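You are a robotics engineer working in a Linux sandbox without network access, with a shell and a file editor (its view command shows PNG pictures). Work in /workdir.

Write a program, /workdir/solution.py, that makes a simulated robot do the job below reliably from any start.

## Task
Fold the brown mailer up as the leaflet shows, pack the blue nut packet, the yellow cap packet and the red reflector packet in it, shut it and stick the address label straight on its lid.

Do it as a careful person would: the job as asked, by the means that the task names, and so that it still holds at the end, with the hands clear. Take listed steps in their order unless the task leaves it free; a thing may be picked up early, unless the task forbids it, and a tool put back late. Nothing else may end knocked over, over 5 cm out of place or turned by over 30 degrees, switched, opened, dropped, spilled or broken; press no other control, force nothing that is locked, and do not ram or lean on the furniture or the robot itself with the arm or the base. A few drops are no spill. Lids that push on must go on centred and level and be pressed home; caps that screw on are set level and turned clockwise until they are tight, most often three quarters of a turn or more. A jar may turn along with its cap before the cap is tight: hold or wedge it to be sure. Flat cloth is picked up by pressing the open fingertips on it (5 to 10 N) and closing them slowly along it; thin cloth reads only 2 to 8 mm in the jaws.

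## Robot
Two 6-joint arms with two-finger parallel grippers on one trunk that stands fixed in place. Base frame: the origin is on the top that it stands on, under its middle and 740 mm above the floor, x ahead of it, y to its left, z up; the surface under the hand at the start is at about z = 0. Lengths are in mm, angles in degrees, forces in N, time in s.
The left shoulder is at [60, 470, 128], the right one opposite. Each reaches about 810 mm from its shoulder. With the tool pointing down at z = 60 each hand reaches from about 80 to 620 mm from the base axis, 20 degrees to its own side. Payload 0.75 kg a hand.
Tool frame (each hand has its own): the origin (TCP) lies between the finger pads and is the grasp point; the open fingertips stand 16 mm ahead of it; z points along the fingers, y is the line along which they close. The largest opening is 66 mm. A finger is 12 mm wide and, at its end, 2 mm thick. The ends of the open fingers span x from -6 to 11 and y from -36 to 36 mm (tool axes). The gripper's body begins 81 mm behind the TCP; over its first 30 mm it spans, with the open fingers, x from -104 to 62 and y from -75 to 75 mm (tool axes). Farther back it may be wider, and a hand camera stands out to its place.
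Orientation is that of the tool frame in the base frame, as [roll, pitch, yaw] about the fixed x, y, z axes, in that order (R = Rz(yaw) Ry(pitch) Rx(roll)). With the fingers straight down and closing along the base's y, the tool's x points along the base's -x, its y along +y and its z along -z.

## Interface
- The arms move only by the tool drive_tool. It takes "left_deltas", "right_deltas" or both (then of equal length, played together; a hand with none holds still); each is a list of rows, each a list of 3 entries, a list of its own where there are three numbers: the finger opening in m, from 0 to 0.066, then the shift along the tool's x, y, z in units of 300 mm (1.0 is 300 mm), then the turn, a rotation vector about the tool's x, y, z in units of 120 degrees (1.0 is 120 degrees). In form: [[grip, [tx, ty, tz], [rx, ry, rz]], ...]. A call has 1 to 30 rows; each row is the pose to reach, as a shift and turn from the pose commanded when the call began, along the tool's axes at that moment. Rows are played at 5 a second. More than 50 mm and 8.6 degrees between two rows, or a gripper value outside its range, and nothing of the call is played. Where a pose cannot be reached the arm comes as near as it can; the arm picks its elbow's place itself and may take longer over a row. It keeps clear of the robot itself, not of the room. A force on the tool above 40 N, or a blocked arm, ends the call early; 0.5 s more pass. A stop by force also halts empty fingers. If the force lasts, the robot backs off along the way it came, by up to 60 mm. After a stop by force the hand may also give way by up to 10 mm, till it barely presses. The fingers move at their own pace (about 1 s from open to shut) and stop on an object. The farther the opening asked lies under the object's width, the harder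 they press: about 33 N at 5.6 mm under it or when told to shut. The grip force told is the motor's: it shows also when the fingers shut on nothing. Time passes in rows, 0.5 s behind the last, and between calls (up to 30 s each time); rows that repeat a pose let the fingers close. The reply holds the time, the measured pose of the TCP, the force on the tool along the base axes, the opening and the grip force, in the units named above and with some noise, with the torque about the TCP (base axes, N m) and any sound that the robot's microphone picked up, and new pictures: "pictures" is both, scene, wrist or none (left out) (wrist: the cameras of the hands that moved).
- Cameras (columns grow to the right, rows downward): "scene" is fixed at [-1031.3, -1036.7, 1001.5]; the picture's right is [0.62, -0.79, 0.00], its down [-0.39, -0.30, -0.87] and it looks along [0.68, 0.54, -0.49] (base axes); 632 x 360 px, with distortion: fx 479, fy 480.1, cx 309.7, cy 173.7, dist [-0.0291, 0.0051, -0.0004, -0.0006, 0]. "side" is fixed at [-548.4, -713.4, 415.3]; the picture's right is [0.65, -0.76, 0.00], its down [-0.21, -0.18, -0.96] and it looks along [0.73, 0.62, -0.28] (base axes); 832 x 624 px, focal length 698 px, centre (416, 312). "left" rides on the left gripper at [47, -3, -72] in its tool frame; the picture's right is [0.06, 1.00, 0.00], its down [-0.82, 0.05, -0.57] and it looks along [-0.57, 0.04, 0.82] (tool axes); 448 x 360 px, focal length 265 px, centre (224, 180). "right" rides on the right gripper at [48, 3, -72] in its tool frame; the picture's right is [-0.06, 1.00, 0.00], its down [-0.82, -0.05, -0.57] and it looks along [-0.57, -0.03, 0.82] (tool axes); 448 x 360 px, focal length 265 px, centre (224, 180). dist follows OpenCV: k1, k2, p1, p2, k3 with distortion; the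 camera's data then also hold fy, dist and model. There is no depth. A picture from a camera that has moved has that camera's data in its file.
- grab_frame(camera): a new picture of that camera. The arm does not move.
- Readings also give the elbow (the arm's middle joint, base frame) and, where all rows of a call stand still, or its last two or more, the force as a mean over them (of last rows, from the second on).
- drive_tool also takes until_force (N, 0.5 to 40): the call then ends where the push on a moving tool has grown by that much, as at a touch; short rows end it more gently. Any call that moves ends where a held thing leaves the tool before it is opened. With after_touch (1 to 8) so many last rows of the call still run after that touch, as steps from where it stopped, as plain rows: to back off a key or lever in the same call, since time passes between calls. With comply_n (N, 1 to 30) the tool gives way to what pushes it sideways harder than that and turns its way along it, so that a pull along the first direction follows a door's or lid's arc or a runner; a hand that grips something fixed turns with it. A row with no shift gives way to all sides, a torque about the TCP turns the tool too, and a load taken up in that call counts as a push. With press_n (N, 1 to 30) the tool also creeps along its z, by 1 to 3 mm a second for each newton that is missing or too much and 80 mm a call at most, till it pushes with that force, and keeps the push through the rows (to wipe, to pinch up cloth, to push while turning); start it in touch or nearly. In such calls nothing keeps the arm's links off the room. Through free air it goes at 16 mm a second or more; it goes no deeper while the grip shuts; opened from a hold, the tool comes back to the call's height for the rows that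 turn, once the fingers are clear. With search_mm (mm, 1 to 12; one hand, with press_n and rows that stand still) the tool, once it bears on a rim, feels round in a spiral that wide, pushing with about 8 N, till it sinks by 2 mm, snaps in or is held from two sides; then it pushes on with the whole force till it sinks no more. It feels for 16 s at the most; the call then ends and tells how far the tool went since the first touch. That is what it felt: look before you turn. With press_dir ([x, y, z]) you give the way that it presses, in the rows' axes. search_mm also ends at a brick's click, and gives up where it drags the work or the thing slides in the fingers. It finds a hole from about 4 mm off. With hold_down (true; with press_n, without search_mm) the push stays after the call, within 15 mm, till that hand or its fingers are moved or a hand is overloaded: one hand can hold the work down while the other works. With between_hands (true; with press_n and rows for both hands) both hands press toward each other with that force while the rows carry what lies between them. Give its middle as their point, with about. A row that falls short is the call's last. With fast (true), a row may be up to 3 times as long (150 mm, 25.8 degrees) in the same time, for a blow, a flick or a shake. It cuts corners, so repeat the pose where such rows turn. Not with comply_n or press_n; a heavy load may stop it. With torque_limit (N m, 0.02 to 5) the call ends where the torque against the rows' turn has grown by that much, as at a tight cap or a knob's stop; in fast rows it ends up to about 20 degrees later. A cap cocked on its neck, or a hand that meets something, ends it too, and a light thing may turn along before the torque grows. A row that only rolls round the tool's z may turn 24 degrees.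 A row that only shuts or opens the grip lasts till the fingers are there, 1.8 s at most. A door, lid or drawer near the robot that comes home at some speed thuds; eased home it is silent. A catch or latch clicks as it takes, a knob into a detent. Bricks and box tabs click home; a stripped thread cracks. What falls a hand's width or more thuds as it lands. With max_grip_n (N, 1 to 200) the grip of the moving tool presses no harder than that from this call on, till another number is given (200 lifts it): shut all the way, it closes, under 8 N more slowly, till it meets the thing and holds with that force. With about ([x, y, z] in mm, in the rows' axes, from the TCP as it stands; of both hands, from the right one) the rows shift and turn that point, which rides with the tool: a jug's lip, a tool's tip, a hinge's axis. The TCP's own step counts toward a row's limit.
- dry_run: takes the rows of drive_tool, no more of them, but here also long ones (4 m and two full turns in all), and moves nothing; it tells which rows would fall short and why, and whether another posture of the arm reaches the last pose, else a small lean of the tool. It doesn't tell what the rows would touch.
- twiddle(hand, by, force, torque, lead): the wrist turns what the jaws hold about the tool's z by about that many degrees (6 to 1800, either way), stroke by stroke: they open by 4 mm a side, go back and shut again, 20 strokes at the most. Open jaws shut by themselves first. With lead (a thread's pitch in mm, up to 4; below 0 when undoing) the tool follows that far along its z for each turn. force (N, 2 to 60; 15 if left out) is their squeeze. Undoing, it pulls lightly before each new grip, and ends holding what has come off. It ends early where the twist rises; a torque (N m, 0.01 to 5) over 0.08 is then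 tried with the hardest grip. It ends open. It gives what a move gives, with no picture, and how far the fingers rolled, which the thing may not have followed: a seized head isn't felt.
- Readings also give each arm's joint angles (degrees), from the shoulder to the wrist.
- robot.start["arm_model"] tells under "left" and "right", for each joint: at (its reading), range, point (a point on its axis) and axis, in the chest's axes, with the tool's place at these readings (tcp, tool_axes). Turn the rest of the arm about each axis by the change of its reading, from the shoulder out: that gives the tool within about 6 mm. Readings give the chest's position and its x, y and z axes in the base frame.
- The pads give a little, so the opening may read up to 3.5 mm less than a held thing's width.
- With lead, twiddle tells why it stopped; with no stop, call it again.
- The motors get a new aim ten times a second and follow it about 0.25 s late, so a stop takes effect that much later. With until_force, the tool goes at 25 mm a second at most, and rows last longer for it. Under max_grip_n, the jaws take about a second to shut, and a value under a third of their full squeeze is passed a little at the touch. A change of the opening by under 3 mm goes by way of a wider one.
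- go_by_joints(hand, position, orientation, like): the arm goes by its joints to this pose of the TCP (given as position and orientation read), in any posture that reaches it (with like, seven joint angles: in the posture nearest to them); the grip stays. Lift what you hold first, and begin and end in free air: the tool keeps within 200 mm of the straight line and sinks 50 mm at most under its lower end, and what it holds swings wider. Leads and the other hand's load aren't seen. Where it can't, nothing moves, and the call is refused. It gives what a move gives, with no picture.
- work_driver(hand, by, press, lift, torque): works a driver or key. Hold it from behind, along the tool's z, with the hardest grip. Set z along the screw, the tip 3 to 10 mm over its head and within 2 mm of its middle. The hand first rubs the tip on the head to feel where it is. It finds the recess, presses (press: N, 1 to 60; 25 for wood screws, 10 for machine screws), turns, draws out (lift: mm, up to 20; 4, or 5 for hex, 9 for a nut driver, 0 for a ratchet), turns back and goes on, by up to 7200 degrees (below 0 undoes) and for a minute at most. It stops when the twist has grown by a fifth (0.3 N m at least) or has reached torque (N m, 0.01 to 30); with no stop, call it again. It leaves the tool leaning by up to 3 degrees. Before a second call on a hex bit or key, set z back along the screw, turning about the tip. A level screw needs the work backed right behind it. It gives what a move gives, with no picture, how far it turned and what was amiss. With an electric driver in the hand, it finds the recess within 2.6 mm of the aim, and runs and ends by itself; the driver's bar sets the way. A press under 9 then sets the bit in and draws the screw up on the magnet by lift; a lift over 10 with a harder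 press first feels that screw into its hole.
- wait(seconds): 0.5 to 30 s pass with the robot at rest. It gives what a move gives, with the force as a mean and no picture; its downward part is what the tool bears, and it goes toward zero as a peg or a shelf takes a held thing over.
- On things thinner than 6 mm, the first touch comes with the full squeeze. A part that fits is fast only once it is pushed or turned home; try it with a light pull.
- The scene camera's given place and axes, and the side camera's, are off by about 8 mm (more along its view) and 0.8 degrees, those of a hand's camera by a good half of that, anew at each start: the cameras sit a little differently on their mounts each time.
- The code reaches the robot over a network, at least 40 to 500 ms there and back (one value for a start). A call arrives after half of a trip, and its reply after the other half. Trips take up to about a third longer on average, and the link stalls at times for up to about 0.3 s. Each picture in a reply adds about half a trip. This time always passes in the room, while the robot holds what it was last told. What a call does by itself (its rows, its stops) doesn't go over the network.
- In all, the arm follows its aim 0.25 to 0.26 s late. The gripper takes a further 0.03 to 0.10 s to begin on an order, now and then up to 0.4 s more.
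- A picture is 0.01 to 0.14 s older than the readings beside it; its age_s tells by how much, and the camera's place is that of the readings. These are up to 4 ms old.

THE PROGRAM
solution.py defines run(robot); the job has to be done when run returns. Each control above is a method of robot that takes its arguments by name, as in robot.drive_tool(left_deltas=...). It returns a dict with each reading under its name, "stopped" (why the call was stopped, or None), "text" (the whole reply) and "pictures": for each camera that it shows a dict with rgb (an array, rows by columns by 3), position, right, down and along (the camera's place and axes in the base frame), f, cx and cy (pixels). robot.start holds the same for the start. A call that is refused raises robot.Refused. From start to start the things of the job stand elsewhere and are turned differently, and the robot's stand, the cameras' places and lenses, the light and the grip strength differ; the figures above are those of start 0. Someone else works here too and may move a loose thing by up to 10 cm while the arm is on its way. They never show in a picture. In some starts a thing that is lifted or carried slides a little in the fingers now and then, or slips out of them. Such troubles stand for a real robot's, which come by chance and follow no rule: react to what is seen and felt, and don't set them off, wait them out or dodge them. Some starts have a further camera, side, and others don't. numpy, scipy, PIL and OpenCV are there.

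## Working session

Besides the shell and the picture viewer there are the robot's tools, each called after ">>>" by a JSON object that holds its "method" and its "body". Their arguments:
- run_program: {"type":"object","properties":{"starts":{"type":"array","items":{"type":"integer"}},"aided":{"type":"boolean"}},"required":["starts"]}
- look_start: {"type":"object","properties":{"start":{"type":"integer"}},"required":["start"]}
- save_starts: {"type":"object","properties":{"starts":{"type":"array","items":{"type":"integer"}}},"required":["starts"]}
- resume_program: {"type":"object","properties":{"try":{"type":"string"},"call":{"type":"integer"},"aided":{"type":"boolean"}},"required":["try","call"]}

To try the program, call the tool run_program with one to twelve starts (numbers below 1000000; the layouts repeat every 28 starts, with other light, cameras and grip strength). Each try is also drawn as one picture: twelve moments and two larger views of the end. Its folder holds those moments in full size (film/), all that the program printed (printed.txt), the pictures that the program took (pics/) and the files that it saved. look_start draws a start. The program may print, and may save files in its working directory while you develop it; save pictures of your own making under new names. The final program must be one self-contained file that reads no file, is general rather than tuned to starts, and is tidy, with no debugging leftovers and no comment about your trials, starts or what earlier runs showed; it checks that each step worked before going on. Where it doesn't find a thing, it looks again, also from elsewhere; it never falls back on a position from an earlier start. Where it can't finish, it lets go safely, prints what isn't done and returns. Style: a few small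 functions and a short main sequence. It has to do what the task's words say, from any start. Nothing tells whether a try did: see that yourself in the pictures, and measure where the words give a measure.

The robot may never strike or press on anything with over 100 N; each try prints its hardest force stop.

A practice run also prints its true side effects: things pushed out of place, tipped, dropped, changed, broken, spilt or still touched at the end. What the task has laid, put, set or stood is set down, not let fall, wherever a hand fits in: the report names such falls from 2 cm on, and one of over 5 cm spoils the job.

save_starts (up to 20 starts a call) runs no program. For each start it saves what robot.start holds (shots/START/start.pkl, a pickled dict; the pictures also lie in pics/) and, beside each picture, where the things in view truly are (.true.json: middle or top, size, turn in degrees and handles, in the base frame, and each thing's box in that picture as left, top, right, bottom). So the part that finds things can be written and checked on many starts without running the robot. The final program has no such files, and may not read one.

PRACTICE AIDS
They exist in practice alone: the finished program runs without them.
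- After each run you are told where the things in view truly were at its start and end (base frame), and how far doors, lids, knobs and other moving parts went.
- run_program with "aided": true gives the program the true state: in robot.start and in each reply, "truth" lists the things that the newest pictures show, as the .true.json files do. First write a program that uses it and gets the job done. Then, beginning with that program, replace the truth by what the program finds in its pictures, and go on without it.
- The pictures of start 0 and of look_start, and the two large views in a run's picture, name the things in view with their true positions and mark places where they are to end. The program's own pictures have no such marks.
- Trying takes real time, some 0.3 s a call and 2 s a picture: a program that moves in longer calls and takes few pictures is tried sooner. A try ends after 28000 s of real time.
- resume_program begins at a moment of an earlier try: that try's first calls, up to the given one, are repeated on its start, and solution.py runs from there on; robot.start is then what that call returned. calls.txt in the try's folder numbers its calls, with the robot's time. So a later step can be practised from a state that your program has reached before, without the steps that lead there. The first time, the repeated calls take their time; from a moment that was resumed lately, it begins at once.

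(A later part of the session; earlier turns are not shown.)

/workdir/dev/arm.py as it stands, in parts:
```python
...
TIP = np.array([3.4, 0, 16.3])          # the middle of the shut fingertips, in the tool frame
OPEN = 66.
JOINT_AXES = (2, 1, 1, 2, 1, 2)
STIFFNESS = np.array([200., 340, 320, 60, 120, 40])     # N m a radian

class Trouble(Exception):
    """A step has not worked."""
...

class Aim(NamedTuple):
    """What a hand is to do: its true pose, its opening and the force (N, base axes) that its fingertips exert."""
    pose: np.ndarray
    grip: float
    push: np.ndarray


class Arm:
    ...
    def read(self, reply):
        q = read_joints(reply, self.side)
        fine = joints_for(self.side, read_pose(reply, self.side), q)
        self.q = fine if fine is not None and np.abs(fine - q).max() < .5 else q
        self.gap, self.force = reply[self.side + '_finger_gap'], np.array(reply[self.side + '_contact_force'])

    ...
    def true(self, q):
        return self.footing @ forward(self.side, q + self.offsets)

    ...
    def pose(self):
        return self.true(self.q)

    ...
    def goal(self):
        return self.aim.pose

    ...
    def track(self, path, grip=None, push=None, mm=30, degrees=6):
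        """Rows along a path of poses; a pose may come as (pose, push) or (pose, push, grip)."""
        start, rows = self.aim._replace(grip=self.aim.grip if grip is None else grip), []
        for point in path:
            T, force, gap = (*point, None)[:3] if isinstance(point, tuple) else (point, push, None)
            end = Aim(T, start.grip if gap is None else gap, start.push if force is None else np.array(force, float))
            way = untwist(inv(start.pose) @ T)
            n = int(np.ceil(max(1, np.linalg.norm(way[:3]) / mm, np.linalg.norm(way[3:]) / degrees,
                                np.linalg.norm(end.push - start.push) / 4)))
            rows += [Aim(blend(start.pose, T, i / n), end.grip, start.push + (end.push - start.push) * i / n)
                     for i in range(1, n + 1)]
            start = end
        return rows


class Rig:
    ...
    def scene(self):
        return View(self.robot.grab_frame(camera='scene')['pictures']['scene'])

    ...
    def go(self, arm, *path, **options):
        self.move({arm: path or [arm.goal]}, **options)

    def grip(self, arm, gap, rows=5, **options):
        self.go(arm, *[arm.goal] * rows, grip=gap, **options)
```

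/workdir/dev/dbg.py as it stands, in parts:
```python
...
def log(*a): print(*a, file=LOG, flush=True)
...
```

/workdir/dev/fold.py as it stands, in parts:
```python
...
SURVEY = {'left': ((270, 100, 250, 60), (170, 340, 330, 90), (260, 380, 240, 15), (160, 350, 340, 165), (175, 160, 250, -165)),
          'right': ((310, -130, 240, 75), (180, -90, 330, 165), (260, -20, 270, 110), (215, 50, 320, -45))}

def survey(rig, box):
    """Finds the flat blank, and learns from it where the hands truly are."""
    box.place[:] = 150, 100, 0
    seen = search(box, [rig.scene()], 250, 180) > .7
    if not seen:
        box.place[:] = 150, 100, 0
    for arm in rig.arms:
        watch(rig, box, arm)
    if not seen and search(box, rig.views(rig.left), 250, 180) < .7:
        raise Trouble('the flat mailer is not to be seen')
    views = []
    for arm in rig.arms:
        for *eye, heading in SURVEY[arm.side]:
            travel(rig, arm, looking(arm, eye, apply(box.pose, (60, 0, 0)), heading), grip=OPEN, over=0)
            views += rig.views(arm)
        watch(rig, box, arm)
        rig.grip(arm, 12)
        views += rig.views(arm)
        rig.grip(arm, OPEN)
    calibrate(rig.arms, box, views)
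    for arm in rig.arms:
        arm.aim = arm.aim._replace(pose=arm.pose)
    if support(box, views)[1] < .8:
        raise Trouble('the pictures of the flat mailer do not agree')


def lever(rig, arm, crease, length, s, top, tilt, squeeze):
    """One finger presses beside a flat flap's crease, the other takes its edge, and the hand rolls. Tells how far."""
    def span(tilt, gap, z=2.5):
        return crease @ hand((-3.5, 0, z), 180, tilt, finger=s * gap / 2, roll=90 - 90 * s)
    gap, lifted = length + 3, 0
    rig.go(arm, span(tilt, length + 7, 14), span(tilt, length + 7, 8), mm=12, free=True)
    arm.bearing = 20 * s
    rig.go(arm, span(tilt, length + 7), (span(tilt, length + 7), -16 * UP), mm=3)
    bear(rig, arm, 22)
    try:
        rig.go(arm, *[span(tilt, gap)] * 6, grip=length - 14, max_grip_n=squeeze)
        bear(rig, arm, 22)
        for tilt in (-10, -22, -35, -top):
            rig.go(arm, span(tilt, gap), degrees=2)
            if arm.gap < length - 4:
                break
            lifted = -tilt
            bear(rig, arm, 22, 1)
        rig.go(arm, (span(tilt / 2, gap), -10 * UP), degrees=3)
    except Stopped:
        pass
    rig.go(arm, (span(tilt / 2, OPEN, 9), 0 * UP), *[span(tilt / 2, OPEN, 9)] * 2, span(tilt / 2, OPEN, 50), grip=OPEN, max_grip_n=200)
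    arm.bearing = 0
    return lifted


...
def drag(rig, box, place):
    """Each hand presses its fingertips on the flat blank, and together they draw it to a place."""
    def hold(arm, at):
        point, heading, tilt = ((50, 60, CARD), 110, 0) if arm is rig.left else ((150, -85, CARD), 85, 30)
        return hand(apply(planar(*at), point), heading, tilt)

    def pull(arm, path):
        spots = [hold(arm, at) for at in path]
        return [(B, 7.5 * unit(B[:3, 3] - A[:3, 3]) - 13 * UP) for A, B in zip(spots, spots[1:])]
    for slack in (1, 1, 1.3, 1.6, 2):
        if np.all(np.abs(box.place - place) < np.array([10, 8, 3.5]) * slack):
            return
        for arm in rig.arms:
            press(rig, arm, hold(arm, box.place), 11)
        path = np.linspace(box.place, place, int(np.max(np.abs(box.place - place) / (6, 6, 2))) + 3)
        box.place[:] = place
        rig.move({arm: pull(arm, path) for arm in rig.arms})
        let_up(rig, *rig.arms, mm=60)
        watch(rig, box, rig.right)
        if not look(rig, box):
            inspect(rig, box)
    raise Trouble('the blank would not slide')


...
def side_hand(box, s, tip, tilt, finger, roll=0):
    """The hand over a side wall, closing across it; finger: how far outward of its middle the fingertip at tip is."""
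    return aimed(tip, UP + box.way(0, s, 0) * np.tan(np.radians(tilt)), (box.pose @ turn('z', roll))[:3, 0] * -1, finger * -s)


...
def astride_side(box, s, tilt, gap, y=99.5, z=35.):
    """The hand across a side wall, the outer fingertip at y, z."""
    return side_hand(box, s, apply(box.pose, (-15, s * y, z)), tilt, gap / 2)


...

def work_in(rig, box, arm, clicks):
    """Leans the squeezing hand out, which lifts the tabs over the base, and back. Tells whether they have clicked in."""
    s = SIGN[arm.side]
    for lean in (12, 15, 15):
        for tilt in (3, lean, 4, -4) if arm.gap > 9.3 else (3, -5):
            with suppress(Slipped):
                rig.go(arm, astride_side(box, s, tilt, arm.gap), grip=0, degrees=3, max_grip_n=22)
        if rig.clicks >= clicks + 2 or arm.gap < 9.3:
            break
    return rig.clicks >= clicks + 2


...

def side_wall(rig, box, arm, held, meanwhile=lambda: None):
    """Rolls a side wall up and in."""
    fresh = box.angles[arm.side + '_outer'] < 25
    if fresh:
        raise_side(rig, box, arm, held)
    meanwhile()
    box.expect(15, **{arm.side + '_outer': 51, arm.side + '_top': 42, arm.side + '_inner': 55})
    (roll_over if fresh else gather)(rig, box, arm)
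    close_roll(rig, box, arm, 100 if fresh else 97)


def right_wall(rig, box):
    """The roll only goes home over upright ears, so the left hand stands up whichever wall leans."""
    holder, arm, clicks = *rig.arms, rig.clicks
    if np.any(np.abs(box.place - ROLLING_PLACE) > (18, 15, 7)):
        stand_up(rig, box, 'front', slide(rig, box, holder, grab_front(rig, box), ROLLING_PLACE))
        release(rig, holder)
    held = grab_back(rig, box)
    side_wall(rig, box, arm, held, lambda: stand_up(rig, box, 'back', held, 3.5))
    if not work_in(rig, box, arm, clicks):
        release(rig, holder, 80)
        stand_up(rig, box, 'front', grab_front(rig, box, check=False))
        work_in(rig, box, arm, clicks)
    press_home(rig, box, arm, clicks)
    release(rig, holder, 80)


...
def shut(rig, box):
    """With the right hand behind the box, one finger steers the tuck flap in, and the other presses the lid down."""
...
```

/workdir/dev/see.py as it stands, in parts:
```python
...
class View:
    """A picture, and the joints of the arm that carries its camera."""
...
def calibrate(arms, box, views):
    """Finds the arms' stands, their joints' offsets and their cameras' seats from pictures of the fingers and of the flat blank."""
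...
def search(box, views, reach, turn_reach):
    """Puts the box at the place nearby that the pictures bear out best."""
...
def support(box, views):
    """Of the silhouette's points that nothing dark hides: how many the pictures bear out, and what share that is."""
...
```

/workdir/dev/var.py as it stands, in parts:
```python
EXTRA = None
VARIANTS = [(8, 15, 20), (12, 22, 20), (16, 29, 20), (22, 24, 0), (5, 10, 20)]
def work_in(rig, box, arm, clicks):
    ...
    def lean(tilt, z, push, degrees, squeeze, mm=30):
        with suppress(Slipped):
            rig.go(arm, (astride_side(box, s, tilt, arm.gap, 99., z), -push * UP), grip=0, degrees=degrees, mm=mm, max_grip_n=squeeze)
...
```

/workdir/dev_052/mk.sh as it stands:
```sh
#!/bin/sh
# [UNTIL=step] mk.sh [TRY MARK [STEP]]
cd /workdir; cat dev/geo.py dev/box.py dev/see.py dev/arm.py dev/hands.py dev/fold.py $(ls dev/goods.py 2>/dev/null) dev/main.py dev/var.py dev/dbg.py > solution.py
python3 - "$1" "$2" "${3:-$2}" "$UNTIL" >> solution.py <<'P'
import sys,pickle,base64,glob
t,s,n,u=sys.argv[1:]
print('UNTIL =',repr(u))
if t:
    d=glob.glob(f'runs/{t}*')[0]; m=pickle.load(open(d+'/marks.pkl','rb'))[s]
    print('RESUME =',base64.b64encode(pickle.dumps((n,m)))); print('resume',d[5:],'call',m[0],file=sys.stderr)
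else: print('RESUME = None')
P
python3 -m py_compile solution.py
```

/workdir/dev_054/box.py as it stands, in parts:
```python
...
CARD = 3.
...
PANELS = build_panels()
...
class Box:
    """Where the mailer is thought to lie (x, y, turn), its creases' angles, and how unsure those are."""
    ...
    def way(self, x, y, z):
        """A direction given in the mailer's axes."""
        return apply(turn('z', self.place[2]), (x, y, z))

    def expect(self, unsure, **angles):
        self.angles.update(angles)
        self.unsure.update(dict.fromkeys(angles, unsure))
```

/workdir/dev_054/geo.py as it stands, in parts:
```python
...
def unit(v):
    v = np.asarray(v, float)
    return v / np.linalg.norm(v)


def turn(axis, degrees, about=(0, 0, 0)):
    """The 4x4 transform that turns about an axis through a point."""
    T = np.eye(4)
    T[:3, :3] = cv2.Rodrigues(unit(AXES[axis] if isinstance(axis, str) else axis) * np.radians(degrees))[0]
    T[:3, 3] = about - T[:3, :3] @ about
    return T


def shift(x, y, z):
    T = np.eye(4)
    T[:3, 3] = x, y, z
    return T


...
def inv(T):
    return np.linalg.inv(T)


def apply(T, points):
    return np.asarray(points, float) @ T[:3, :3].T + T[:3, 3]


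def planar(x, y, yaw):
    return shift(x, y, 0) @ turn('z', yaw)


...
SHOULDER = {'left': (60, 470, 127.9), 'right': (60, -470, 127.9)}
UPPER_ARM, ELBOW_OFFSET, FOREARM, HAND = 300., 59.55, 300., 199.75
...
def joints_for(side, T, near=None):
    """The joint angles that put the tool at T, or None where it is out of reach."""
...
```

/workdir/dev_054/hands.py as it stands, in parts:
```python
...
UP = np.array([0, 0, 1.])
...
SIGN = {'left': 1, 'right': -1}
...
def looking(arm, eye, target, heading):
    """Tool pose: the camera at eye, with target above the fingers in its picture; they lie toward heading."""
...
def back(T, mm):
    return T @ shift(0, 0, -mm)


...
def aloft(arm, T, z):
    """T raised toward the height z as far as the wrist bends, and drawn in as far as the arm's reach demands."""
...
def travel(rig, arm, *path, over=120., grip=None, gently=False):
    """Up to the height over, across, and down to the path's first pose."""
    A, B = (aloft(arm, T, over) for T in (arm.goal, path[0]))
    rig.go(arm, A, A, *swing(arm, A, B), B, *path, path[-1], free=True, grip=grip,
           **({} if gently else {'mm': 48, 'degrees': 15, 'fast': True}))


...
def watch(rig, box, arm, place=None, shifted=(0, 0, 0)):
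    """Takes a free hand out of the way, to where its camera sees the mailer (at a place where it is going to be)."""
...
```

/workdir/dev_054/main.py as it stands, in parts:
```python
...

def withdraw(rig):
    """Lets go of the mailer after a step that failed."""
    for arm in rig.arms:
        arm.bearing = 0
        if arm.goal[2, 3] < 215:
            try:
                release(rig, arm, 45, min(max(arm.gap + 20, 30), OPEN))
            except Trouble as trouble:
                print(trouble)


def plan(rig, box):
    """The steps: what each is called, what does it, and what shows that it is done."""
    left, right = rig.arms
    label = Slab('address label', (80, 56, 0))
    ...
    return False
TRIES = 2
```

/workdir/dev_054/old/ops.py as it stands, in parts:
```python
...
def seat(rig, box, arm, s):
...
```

```bash
cd /workdir; awk '$1>=194' runs/055_start99/log.txt | grep -v "^cal\|^==" | sed -E 's/:[0-9]*//g; s/ t=[0-9]*//' | cut -c1-170 | tail -11
python3 - <<'P'
s=open('/workdir/dev/fold.py').read()
a=s.index('def survey'); b=s.index('def lever')
s=s[:a]+'''def tour(rig, box):
    """Pictures of the blank from all round, by both hands; the last of each shows the fingers nearly shut."""
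    views = []
    for arm in rig.arms:
        watch(rig, box, arm)
    for arm in rig.arms:
        for *eye, heading in SURVEY[arm.side]:
            travel(rig, arm, looking(arm, eye, apply(box.pose, (60, 0, 0)), heading), grip=OPEN, over=0)
            views += rig.views(arm)
        watch(rig, box, arm)
        rig.grip(arm, 12)
        views += rig.views(arm)
        rig.grip(arm, OPEN)
    return views


def survey(rig, box):
    """Finds the flat blank, and learns from it where the hands truly are."""
    views = [rig.scene()]
    for _ in range(4):
        box.place[:] = 110, 150, 0
        search(box, views, 180, 80)
        views = tour(rig, box)
        calibrate(rig.arms, box, views)
        found = support(box, views)[1] > .8
        for arm in rig.arms:
            if not found:
                arm.stand[:] = arm.offsets[:] = arm.seat[:] = 0
            arm.aim = arm.aim._replace(pose=arm.pose)
        if found:
            return
    raise Trouble('the flat mailer is not to be seen')


'''+s[b:]
a=s.index('def work_in'); b=s.index('def side_wall')
s=s[:a]+'''def lean(rig, box, arm, tilt, z=38., push=0., squeeze=22, degrees=3.):
    """Tilts the hand that squeezes a roll, and slides it to the height z."""
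    with suppress(Slipped):
        rig.go(arm, (astride_side(box, SIGN[arm.side], tilt, arm.gap, 99, z), -push * UP), grip=0, degrees=degrees, mm=5, max_grip_n=squeeze)


def work_in(rig, box, arm, clicks, strokes=2):
    """Strokes the squeezed roll down till its tabs click in. Leaning out first lifts tabs that drag on the base."""
    for stroke in range(strokes):
        tilt = 2
        for _ in range(4):
            if arm.gap < (9.7 if tilt < 12 else 11.8):
                break
            for tilt in (-3, 3, 12)[tilt < 12:]:
                lean(rig, box, arm, tilt, 40)
        lean(rig, box, arm, tilt, 40, 27, 16)
        for share in np.linspace(.25, 1, 4):
            lean(rig, box, arm, tilt * (1 - share) + share, 40 - 22 * share, 27, 16, .4)
        lean(rig, box, arm, -4, 18, 20, 25, 2)
        lean(rig, box, arm, 2, 18, 10, 8)
        if rig.clicks >= clicks + 2:
            return True
        lean(rig, box, arm, 2, 38, -5, 5)
        lean(rig, box, arm, 2)
    return False


def press_home(rig, box, arm, clicks):
    """Lets go of the rolled wall and, unless its tabs have clicked in, presses on its top."""
    s, T, y = SIGN[arm.side], arm.goal, apply(inv(box.pose) @ arm.pose, TIP)[1]

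    def over(height, tilt=4):
        return side_hand(box, s, apply(box.pose, (-15, y - s * 1.5, 63 + height)), tilt, 0)
    rig.go(arm, *[(T, None, 20)] * 3, (T, 0 * UP, 26), over(10), over(45, 12), max_grip_n=200)
    if rig.clicks < clicks + 2:
        rig.go(arm, *[over(45, 12)] * 3, over(14), grip=0, free=True)
        rig.go(arm, over(0), (over(0), -22 * UP), over(0), mm=3)
        rig.go(arm, (over(0), 0 * UP), over(5), over(45, 12))
    if rig.clicks >= clicks + 2:
        box.locked.add(arm.side)
        box.expect(3, front=91, back=85, **{arm.side + '_' + name: angle for name, angle in
                                             (('front_ear', 90), ('back_ear', 90), ('outer', 90), ('top', 83), ('inner', 97))})


def stand_up(rig, box, wall, held, slack=0.):
    """The left hand turns the front or back wall that it holds upright, to its stop, and then slack mm back from it."""
    arm, (_, crease, axis, _), out = rig.left, PANELS[wall], box.way(1, 0, 0)
    rig.go(arm, (box.pose @ turn(axis, 92 - box.angles[wall], (*crease, CARD / 2)) @ held, -6 * UP), degrees=3)
    wanted, lag = out @ arm.pose[:3, 3] + slack, out @ (arm.pose - arm.goal)[:3, 3]
    for _ in range(6 if slack else 0):
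        short = wanted - out @ arm.pose[:3, 3]
        if abs(short) < 1:
            break
        rig.go(arm, shift(*out * (short + lag)) @ arm.goal, mm=3)
        lag = 0
    box.expect(5, **{wall: 84})


'''+s[b:]
s=s.replace("""    \"\"\"The roll only goes home over upright ears, so the left hand stands up whichever wall leans.\"\"\"""",
"""    \"\"\"The roll only goes home between walls that lean neither out nor in, so the left hand stands up whichever does.\"\"\"""")
s=s.replace("stand_up(rig, box, 'back', held, 3.5))","stand_up(rig, box, 'back', held, 4.7))")
s=s.replace("""    work_in(rig, box, arm, clicks)
    press_home(rig, box, arm, clicks)
    if 'left' in""","""    work_in(rig, box, arm, clicks, 3)
    press_home(rig, box, arm, clicks)
    if 'left' in""")
s=s.replace("for slack in (1, 1, 1.3, 1.6, 2):","for slack in (1, 1, 1.3, 1.6, 2, 2, 2.2):")
open('/workdir/dev/fold.py','w').write(s)

s=open('/workdir/dev/arm.py').read()
s=s.replace('''class Aim(NamedTuple):''','''def within_reach(side, T):
    """T, leaned about the fingertips by up to 15 degrees where the arm is too short for it."""
    for _ in range(30):
        wrist = apply(T, (0, 0, -HAND)) - SHOULDER[side]
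        if np.linalg.norm(wrist) < REACH:
            break
        T = turn(unit(np.cross(T[:3, 2], wrist)), .5, apply(T, TIP)) @ T
    return T


class Aim(NamedTuple):''')
s=s.replace("OPEN = 66.\n","OPEN = 66.\nREACH = 599.                            # from the shoulder to the wrist\n")
s=s.replace("end = Aim(T, start.grip","T = within_reach(self.side, T)\n            end = Aim(T, start.grip")
open('/workdir/dev/arm.py','w').write(s)

s=open('/workdir/dev/main.py').read()
a=s.index('def withdraw'); b=s.index('def plan')
s=s[:a]+'''def withdraw(rig):
    """Lets go of the mailer after a step that failed."""
    for arm in rig.arms:
        arm.bearing = 0
        if arm.goal[2, 3] < 215:
            with suppress(Stopped):
                rig.grip(arm, min(max(arm.gap + 20, 30), OPEN), push=0 * UP, max_grip_n=200)
            for way_out in (back(arm.goal, 60), aloft(arm, arm.goal, arm.goal[2, 3] + 60)):
                with suppress(Trouble):
                    rig.go(arm, way_out)
                    break


'''+s[b:]
s=s.replace("TRIES = 2","TRIES = 3")
open('/workdir/dev/main.py','w').write(s)
open('/workdir/dev/var.py','w').write('EXTRA = None\n')
P
sed -n '/^def turn/,/^def /p' dev/geo.py; sh dev/mk.sh; cat > /tmp/a.py <<'P'
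exec(open('/workdir/dev/t.py').read())
import pickle,glob,json
box=Box(); box.place[:]=213,165,0
for tilt,z in ((2,38),(-4,18),(-5,35),(-12,20),(-3,40)):
    T=astride_side(box,-1,tilt,9,99,z); U=within_reach('right',T); print(tilt,z,np.linalg.norm(apply(T,(0,0,-HAND))-SHOULDER['right']).round(),np.linalg.norm(apply(U,(0,0,-HAND))-SHOULDER['right']).round(),joints_for('right',U))
from PIL import Image
def pic(f):
    p=json.load(open(f[:-4]+'.json')); p['rgb']=np.array(Image.open(f).convert('RGB')); return p
bad=0;E=[]
for d in sorted(glob.glob('/workdir/shots/*/pics')+glob.glob('/workdir/runs/05[45]*/pics')):
    f=sorted(glob.glob(d+'/*scene.png'))[0]
    if 'shots' in d: m=[t for t in json.load(open(f[:-4]+'.true.json'))['things'] if t['name']=='brown mailer'][0]; t=np.r_[m['centre'][:2],(m['yaw']+180)%180-90]
    else: t=np.array(re.search(r'box=\[([^]]*)\]',open(d+'/../log.txt').read()).group(1).split(),float)
    b=Box(); b.place[:]=110,150,0; sh=search(b,[View(pic(f))],180,80); e=b.place-t; E.append(e)
    if np.abs(e[:2]).max()>35 or abs(e[2])>5: print(d,e,round(sh,2))
print(len(E),np.abs(E).max(0))
P
python3 /tmp/a.py
```

```text
RESULT right 22 74.9 False
SOUND 195 click, click
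195 lean<work_in<right_wall box=[212 163 -1]t0 R[-13 -95 33] e[2 -1 -6] F[-2 -6 13] g=9.0 o90.4 t80.1 i100.3 tab(91.82,1.51) f83.2 b89.0 
195 lean<work_in<right_wall box=[212 163 -1]t0 R[-13 -95 33] e[2 -1 -6] F[-2 -6 13] g=9.0 o90.4 t80.1 i100.3 tab(91.82,1.51) f83.2 b89.0 
196 release<withdraw box=[212 163 -1]t0 L[52 119 65] e[-2 0 -0] F[1 0 -3] g=30.0 
197 release<withdraw box=[212 166 0]t0 R[-16 -91 84] e[0 2 -1] F[-1 -4 -1] g=29.6 Rinner=103 Rtop=76
198 travel<watch<inspect box=[212 166 0]t0 L[27 177 268] e[1 2 1] F[1 0 -0] g=30.0 
199 watch<inspect box=[212 166 0]t0 L[25 176 268] e[0 1 2] F[0 0 -2] g=65.9 
200 travel<watch<inspect box=[212 166 0]t0 R[-4 -183 267] e[1 1 -1] F[2 4 2] g=29.6 
201 watch<inspect box=[212 166 0]t0 R[-4 -185 267] e[1 0 -0] F[2 5 3] g=65.5 
202 LOOK inspect lr ok 569/0.80 630/0.90 0.8s err=[-3.7 -1.2 0.3] front=86(83) Rfrontear=81(90) Rbackear=85(90) Rtop=47(76) Rinner=55(103)
def turn(axis, degrees, about=(0, 0, 0)):
    """The 4x4 transform that turns about an axis through a point."""
    T = np.eye(4)
    T[:3, :3] = cv2.Rodrigues(unit(AXES[axis] if isinstance(axis, str) else axis) * np.radians(degrees))[0]
    T[:3, 3] = about - T[:3, :3] @ about
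    return T


def shift(x, y, z):
2 38 564.0 564.0 [  76.   45.   54.    0.   79. -104.]
-4 18 581.0 581.0 [  76.   52.   44.   -1.   88. -104.]
-5 35 588.0 588.0 [  76.   53.   39.   -1.   93. -104.]
-12 20 609.0 599.0 [  77.   60.   29.   -3.  100. -103.]
-3 40 582.0 582.0 [  76.   50.   43.   -1.   89. -104.]
/workdir/runs/054_start70/pics [ 18. -72.  97.] 0.45
/workdir/shots/5/pics [-41.   1.   1.] 0.83
48 [41. 72. 97.]
```

```bash
cd /workdir; ls; wc -l dev/*.py; cat dev/mk.sh; cat dev/main.py
```

```text
__pycache__
bundle.pkl
cal.pkl
dev
dev_052
dev_054
dev_old
fing.pkl
parts.py
pics
runs
shots
solution.py
start0
tab.py
  202 dev/arm.py
   67 dev/box.py
   81 dev/chk.py
  103 dev/dbg.py
   61 dev/dry.py
    9 dev/dryx.py
  479 dev/fold.py
  123 dev/geo.py
  174 dev/goods.py
  156 dev/hands.py
   55 dev/main.py
   15 dev/mont.py
   37 dev/off.py
  375 dev/see.py
    7 dev/t.py
    1 dev/var.py
 1945 total
#!/bin/sh
# [UNTIL=step] mk.sh [TRY:MARK[:STEP] ...]
cd /workdir; cat dev/geo.py dev/box.py dev/see.py dev/arm.py dev/hands.py dev/fold.py dev/goods.py dev/main.py dev/var.py dev/dbg.py > solution.py
python3 - "$UNTIL" "$@" >> solution.py <<'P'
import sys,pickle,base64,glob
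u,*R=sys.argv[1:]
print('UNTIL =',repr(u)); out=[]
for r in R:
    t,s,*n=r.split(':'); d=glob.glob(f'runs/{t}')[0]; m=pickle.load(open(d+'/marks.pkl','rb'))[s]
    out.append((n[0] if n else s,m)); print('resume',d[5:],'call',m[0],file=sys.stderr)
print('RESUME =',base64.b64encode(pickle.dumps(out)) if out else None)
P
python3 -m py_compile solution.py


# ---------------------------------------------------------------- the job

def withdraw(rig):
    """Lets go of the mailer after a step that failed."""
    for arm in rig.arms:
        arm.bearing = 0
        if arm.goal[2, 3] < 215:
            with suppress(Stopped):
                rig.grip(arm, min(max(arm.gap + 20, 30), OPEN), push=0 * UP, max_grip_n=200)
            for way_out in (back(arm.goal, 60), aloft(arm, arm.goal, arm.goal[2, 3] + 60)):
                with suppress(Trouble):
                    rig.go(arm, way_out)
                    break


def plan(rig, box):
    """The steps: what each is called, what does it, and what shows that it is done."""
    left, right = rig.arms
    label = Slab('address label', (80, 56, 0))
    blue, red, yellow = (Slab('blue nut packet', (70, 45, 16), (209, 12, .33)), Slab('red reflector packet', (75, 40, 16), (1, 10, .38)),
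                         Slab('yellow cap packet', (80, 46, 16), (45, 6, .47)))

    def bent(angle, *names):
        return lambda: all(box.angles[name] > angle for name in names)
    return (
        ('front wall', lambda: front_wall(rig, box), bent(68, 'front')),
        ('back wall', lambda: back_wall(rig, box), bent(64, 'back')),
        ('right ears', lambda: ears(rig, box, right), bent(72, 'right_back_ear', 'right_front_ear')),
        ('right wall', lambda: right_wall(rig, box), lambda: 'right' in box.locked),
        ('left ears', lambda: ears(rig, box, left), bent(72, 'left_back_ear', 'left_front_ear')),
        ('left wall', lambda: left_wall(rig, box), lambda: 'left' in box.locked),
        ('blue packet', lambda: pack(rig, box, blue, -1), lambda: packed(box, blue)),
        ('red packet', lambda: pack(rig, box, red, 1), lambda: packed(box, red)),
        ('yellow packet', lambda: pack(rig, box, yellow, 0), lambda: packed(box, yellow)),
        ('right wing', lambda: wing(rig, box, right), bent(78, 'right_wing')),
        ('left wing', lambda: wing(rig, box, left), bent(78, 'left_wing')),
        ('tuck flap', lambda: tuck(rig, box), lambda: box.angles['tuck'] > 44 and box.angles['lid'] > 15),
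        ('lid', lambda: shut(rig, box), bent(82, 'lid')),
        ('label', lambda: stick_label(rig, box, label), lambda: labelled(label)))


def attempt(rig, box, name, do, done):
    for _ in range(TRIES):
        try:
            do()
        except Trouble as trouble:
            print(f'{name}: {trouble}')
            withdraw(rig)
        inspect(rig, box)
        if done():
            return True
    return False
TRIES = 3
```

```bash
cd /workdir; cat dev/arm.py dev/hands.py
```

```text
# ---------------------------------------------------------------- moving the arms

SIDES = ('left', 'right')
DOWN = np.diag([-1., 1., -1., 1.])
TIP = np.array([3.4, 0, 16.3])          # the middle of the shut fingertips, in the tool frame
OPEN = 66.
REACH = 599.                            # from the shoulder to the wrist
JOINT_AXES = (2, 1, 1, 2, 1, 2)
STIFFNESS = np.array([200., 340, 320, 60, 120, 40])     # N m a radian


class Trouble(Exception):
    """A step has not worked."""


class Stopped(Trouble):
    """The robot has ended a move early."""


class Slipped(Stopped):
    """It has done so because something left the fingers."""


def droop_and_drag(side, q):
    """How far each joint sags under the arm's weight, and how far friction lets it trail its command."""
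    frames = links(side, q)
    out = frames[0][:3, 0]
    weights = ((7.8, frames[1], (20, 0, 200)), (3.1, frames[2], (0, 0, 100)), (4., frames[3], (0, 0, 250)),
               (10., frames[5], (-18, 0, 93)))
    shoulder, elbow = (sum(w * (apply(F, c) - frames[j][:3, 3]) @ out for w, F, c in weights[j - 1:]) / 1000
                       for j in (1, 2))
    return np.array([0, .09 * shoulder, .11 * elbow, 0, 0, 0]), np.array([.18, .1 + .063 * abs(shoulder), .47, .2, .26, .2])


def within_reach(side, T):
    """T, leaned about the fingertips by up to 15 degrees where the arm is too short for it."""
    for _ in range(30):
        wrist = apply(T, (0, 0, -HAND)) - SHOULDER[side]
        if np.linalg.norm(wrist) < REACH:
            break
        T = turn(unit(np.cross(T[:3, 2], wrist)), .5, apply(T, TIP)) @ T
    return T


class Aim(NamedTuple):
    """What a hand is to do: its true pose, its opening and the force (N, base axes) that its fingertips exert."""
    pose: np.ndarray
    grip: float
    push: np.ndarray


class Arm:
    """One arm. Its poses are where the tool truly is: the readings, corrected by its stand and its joints' offsets."""

    def __init__(self, side, reply):
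        self.side, self.bearing = side, 0.
        self.stand, self.offsets, self.seat = np.zeros((3, 6))
        self.mount = inv(read_pose(reply, side)) @ camera_pose(reply['pictures'][side])
        self.white = white_of(reply['pictures'][side])
        self.read(reply)
        self.command, self.way = read_pose(reply, side), np.zeros(6)
        self.aim = Aim(self.pose, min(self.gap, OPEN), np.zeros(3))

    def read(self, reply):
        q = read_joints(reply, self.side)
        fine = joints_for(self.side, read_pose(reply, self.side), q)
        self.q = fine if fine is not None and np.abs(fine - q).max() < .5 else q
        self.gap, self.force = reply[self.side + '_finger_gap'], np.array(reply[self.side + '_contact_force'])

    @property
    def footing(self):
        """The transform from where the arm should stand to where it does."""
        return shift(*SHOULDER[self.side]) @ twist(self.stand) @ inv(shift(*SHOULDER[self.side]))

    def true(self, q):
        return self.footing @ forward(self.side, q + self.offsets)

    @property
    def pose(self):
        return self.true(self.q)

    @property
    def camera(self):
        """The hand's camera in the tool frame."""
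        return self.mount @ twist(self.seat)

    @property
    def goal(self):
        return self.aim.pose

    def joints(self, aim, near):
        """The joint readings that reach a pose, with what the joints yield under the push added."""
        q = joints_for(self.side, inv(self.footing) @ aim.pose, near)
        if q is None:
            raise Trouble(f'the {self.side} hand cannot reach {aim.pose[:3, 3].round()}')
        tip = apply(aim.pose, TIP + (0, self.bearing, 0))
        torques = [np.cross(tip - F[:3, 3], aim.push) @ F[:3, k] for F, k in zip(links(self.side, q), JOINT_AXES)]
        return q - self.offsets + np.degrees(np.array(torques) / 1000 / STIFFNESS)

    def commands(self, aims):
        """For each aim, the command that brings the soft arm there, and the way its joints last moved."""
        q, way, out = self.joints(self.aim, self.q), self.way, []
        for aim in aims:
            last, q = q, self.joints(aim, q)
            way = np.clip(way + (q - last) / .2, -1, 1)
            droop, drag = droop_and_drag(self.side, q)
            out.append((forward(self.side, q - droop + drag * way), way))
        return out

    def learn(self, share):
        """In free air: take what is left between aim and reading into the idea of the command."""
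        droop, drag = droop_and_drag(self.side, self.q)
        self.command = blend(self.command, forward(self.side, self.q - droop + drag * self.way), share)

    def halt(self, reply, aims):
        """After a stop, the command is the pose measured then; an arm that leans on nothing has sagged since."""
        row = re.search(r'row (\d+)', reply['stopped'])
        grip = aims[min(int(row.group(1)), len(aims)) - 1 if row else -1].grip
        self.command, self.way, self.aim = read_pose(reply, self.side), np.zeros(6), Aim(self.pose, grip, np.zeros(3))
        if 'held thing' in reply['stopped']:
            self.learn(1)

    def track(self, path, grip=None, push=None, mm=30, degrees=6):
        """Rows along a path of poses; a pose may come as (pose, push) or (pose, push, grip)."""
        start, rows = self.aim._replace(grip=self.aim.grip if grip is None else grip), []
        for point in path:
            T, force, gap = (*point, None)[:3] if isinstance(point, tuple) else (point, push, None)
            T = within_reach(self.side, T)
            end = Aim(T, start.grip if gap is None else gap, start.push if force is None else np.array(force, float))
            way = untwist(inv(start.pose) @ T)
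            n = int(np.ceil(max(1, np.linalg.norm(way[:3]) / mm, np.linalg.norm(way[3:]) / degrees,
                                np.linalg.norm(end.push - start.push) / 4)))
            rows += [Aim(blend(start.pose, T, i / n), end.grip, start.push + (end.push - start.push) * i / n)
                     for i in range(1, n + 1)]
            start = end
        return rows


class Rig:
    """Both arms, and the calls that move them."""

    def __init__(self, robot):
        self.robot, self.clicks = robot, 0
        self.arms = self.left, self.right = [Arm(side, robot.start) for side in SIDES]

    def other(self, arm):
        return self.arms[arm is self.left]

    def take(self, reply):
        self.clicks += str(reply.get('heard')).count('click')
        for arm in self.arms:
            arm.read(reply)
        return reply

    def views(self, *arms):
        """New pictures from these arms' cameras."""
        pictures = self.play({arm: [arm.aim] for arm in arms}, 'wrist')['pictures']
        return [View(pictures[arm.side], arm) for arm in arms]

    def scene(self):
        return View(self.robot.grab_frame(camera='scene')['pictures']['scene'])

    def play(self, tracks, pictures='none', **options):
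        """Plays {arm: aims}, a row for each aim."""
        count = max(map(len, tracks.values()))
        for first in range(0, count, 30):
            rows, plans = {}, {}
            for arm, track in tracks.items():
                aims = (track + track[-1:] * count)[first:min(first + 30, count)]
                plans[arm] = aims, arm.commands(aims)
                moves = [untwist(inv(arm.command) @ C) for C, _ in plans[arm][1]]
                rows[arm.side + '_deltas'] = [[aim.grip / 1000, (m[:3] / 300).tolist(), (m[3:] / 120).tolist()]
                                              for aim, m in zip(aims, moves)]
            reply = self.take(self.robot.drive_tool(pictures=pictures, **rows, **options))
            for arm, (aims, commands) in plans.items():
                if reply['stopped']:
                    arm.halt(reply, aims)
                else:
                    arm.aim, (arm.command, arm.way) = aims[-1], commands[-1]
            if reply['stopped']:
                raise (Slipped if 'held thing' in reply['stopped'] else Stopped)(reply['stopped'])
        return reply

    def move(self, paths, grip=None, push=None, mm=30, degrees=6, free=False, **options):
        """Moves {arm: path}; the hands start together. With free, they end in free air."""
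        self.play({arm: arm.track(path, grip, push, mm, degrees) for arm, path in paths.items()}, **options)
        for arm in paths if free else ():
            if apart(arm.pose, arm.goal) > 14:
                arm.learn(1)
                self.play({arm: [arm.aim._replace(pose=blend(arm.pose, arm.goal, i / 5)) for i in (1, 2, 3, 4, 5, 5)]}, fast=True)
                if apart(arm.pose, arm.goal) > 18:
                    arm.learn(1)
                    goal, arm.aim = arm.goal, arm.aim._replace(pose=arm.pose)
                    raise Trouble(f'the {arm.side} hand falls short of {goal[:3, 3].round()}')
            arm.learn(.5)

    def go(self, arm, *path, **options):
        self.move({arm: path or [arm.goal]}, **options)

    def grip(self, arm, gap, rows=5, **options):
        self.go(arm, *[arm.goal] * rows, grip=gap, **options)


# ---------------------------------------------------------------- ways to use a hand

UP = np.array([0, 0, 1.])
CLEAR = 260.            # above the open lid
SIGN = {'left': 1, 'right': -1}


def hand(point, heading, tilt, finger=0., roll=0):
    """Tool pose: the tip of a finger (y offset) at point; the fingers lean toward heading and close along it."""
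    return shift(*point) @ turn('z', heading - 90) @ turn('x', tilt) @ turn('z', roll) @ DOWN @ shift(*-(TIP + (0, finger, 0)))


def aimed(tip, axis, bracket, finger=0.):
    """Tool pose: a fingertip at tip, the wrist in the direction axis from it, the camera on the side opposite bracket."""
    z = -unit(axis)
    y = unit(np.cross(bracket, z))
    T = shift(*tip)
    T[:3, :3] = np.c_[np.cross(y, z), y, z]
    return T @ shift(*-(TIP + (0, finger, 0)))


def looking(arm, eye, target, heading):
    """Tool pose: the camera at eye, with target above the fingers in its picture; they lie toward heading."""
    z = unit(np.subtract(target, eye))
    x = unit(np.cross(turn('z', heading)[:3, 0], z))
    T = shift(*eye)
    T[:3, :3] = np.c_[x, np.cross(z, x), z]
    return T @ turn('x', -10) @ inv(arm.camera)


def back(T, mm):
    return T @ shift(0, 0, -mm)


def above(T, z):
    return shift(0, 0, z - T[2, 3]) @ T


def steps(a, b, step):
    return np.linspace(a, b, int(np.ceil(abs(b - a) / step)) + 1)


def swing(arm, A, B):
    """The poses from A to B with all joints turning evenly."""
    a, b = joints_for(arm.side, A, arm.q), joints_for(arm.side, B)
    if a is None or b is None:
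        raise Trouble(f'the {arm.side} hand cannot reach {B[:3, 3].round()}')
    return [forward(arm.side, q) for q in np.linspace(a, b, int(np.abs(b - a).max() / 12) + 2)[1:]]


def aloft(arm, T, z):
    """T raised toward the height z as far as the wrist bends, and drawn in as far as the arm's reach demands."""
    for height in np.arange(z, T[2, 3], -15):
        x, y, rise = apply(above(T, height), (0, 0, -HAND)) - SHOULDER[arm.side]
        keep = min(1., np.sqrt(max(590 ** 2 - rise ** 2, 0)) / np.hypot(x, y))
        raised = shift(x * (keep - 1), y * (keep - 1), 0) @ above(T, height)
        q = joints_for(arm.side, raised, arm.q)
        if q is not None and q[4] < JOINT_HIGH[4] - 5:
            return raised
    return T


def travel(rig, arm, *path, over=120., grip=None, gently=False):
    """Up to the height over, across, and down to the path's first pose."""
    A, B = (aloft(arm, T, over) for T in (arm.goal, path[0]))
    rig.go(arm, A, A, *swing(arm, A, B), B, *path, path[-1], free=True, grip=grip,
           **({} if gently else {'mm': 48, 'degrees': 15, 'fast': True}))


def bear(rig, arm, newtons, tries=3):
    """Trims the downward push till the hand feels that force."""
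    for _ in range(tries):
        if abs(newtons - arm.force[2]) < 3:
            return
        rig.go(arm, push=np.r_[arm.aim.push[:2], max(arm.aim.push[2] - (newtons - arm.force[2]) * .8, -newtons - 15)])


def press(rig, arm, T, newtons, over=120.):
    """Sets the shut fingertips down at T."""
    travel(rig, arm, shift(0, 0, 25) @ T, over=over, grip=0)
    rig.go(arm, shift(0, 0, 7) @ T, mm=10, free=True)
    rig.go(arm, T, (T, -.7 * newtons * UP), mm=4)
    bear(rig, arm, newtons)


def let_up(rig, *arms, mm=40):
    rig.move({arm: [(arm.goal, 0 * UP), shift(0, 0, 5) @ arm.goal, shift(0, 0, mm) @ arm.goal] for arm in arms})


def release(rig, arm, mm=50, gap=30):
    rig.go(arm, (arm.goal, 0 * UP), *[(arm.goal, None, gap)] * 3, back(arm.goal, mm), max_grip_n=200)


# ---------------------------------------------------------------- keeping an eye on the mailer

def look(rig, box, *arms):
    """Updates the mailer's place and angles from these arms' cameras. Tells whether the pictures bear it out."""
    return recognise(box, rig.views(*arms or rig.arms))


def watch(rig, box, arm, place=None, shifted=(0, 0, 0)):
    """Takes a free hand out of the way, to where its camera sees the mailer (at a place where it is going to be)."""
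    s, target = SIGN[arm.side], apply(planar(*(box.place if place is None else place)), (25, 0, 55))
    eye = np.array([200 if s < 0 else 235, np.clip(target[1] + 245 * s, -230, 400), 335]) + shifted
    T = looking(arm, eye, target, np.degrees(np.arctan2(*(target - eye)[1::-1])))
    if apart(T, arm.goal) > 25 or arm.aim.grip < OPEN:
        travel(rig, arm, T, over=CLEAR if box.angles['back'] > 20 else 150)
        rig.grip(arm, OPEN, 4 if arm.gap < OPEN - 5 else 1)


def inspect(rig, box, *arms):
    """Looks at the mailer with these free hands, from elsewhere too if need be."""
    for shifted in ((0, 0, 0), (60, 0, 15), (-35, 0, 30)):
        for arm in arms or rig.arms:
            watch(rig, box, arm, shifted=shifted)
        if look(rig, box, *arms):
            return
    raise Trouble('the mailer is not where or as it should be')


def approach(rig, box, arm, pose, **options):
    """Goes to a pose in the mailer's frame, and again while the mailer turns out to lie elsewhere."""
    for _ in range(4):
        travel(rig, arm, box.pose @ pose, **options)
        if not look(rig, box):
            inspect(rig, box)
        if apart(box.pose @ pose, arm.goal) < 10:
            return
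    raise Trouble('the mailer does not stay in place')


def pinch(rig, box, arm, pose, gap, run=45, over=CLEAR, check=True, side=None):
    """Pinches card at a pose in the mailer's frame, coming along the fingers or from the side. Gives the pose back."""
    outside = back(pose, run) if side is None else shift(0, 0, 15) @ shift(*side) @ pose
    if check:
        approach(rig, box, arm, outside, grip=gap, over=over)
    else:
        travel(rig, arm, box.pose @ outside, grip=gap, over=over)
    rig.go(arm, box.pose @ (back(pose, run - 8) if side is None else shift(*side) @ pose), box.pose @ pose, mm=12)
    rig.grip(arm, 0, 6 if gap > 50 else 5)
    if arm.gap < .7:
        raise Trouble('the fingers shut on nothing')
    return pose


def slide(rig, box, arm, held, place):
    """Slides the mailer by the wall that the hand holds, and holds it down. Gives the hand's pose in its frame."""
    other = rig.other(arm)
    watch(rig, box, other, place)
    rig.go(arm, (arm.goal, 0 * UP), planar(*place) @ held, mm=10, degrees=2)
    rig.go(arm, push=-10 * UP)
    box.place[:] = place
    inspect(rig, box, other)
    return inv(box.pose) @ arm.goal
```

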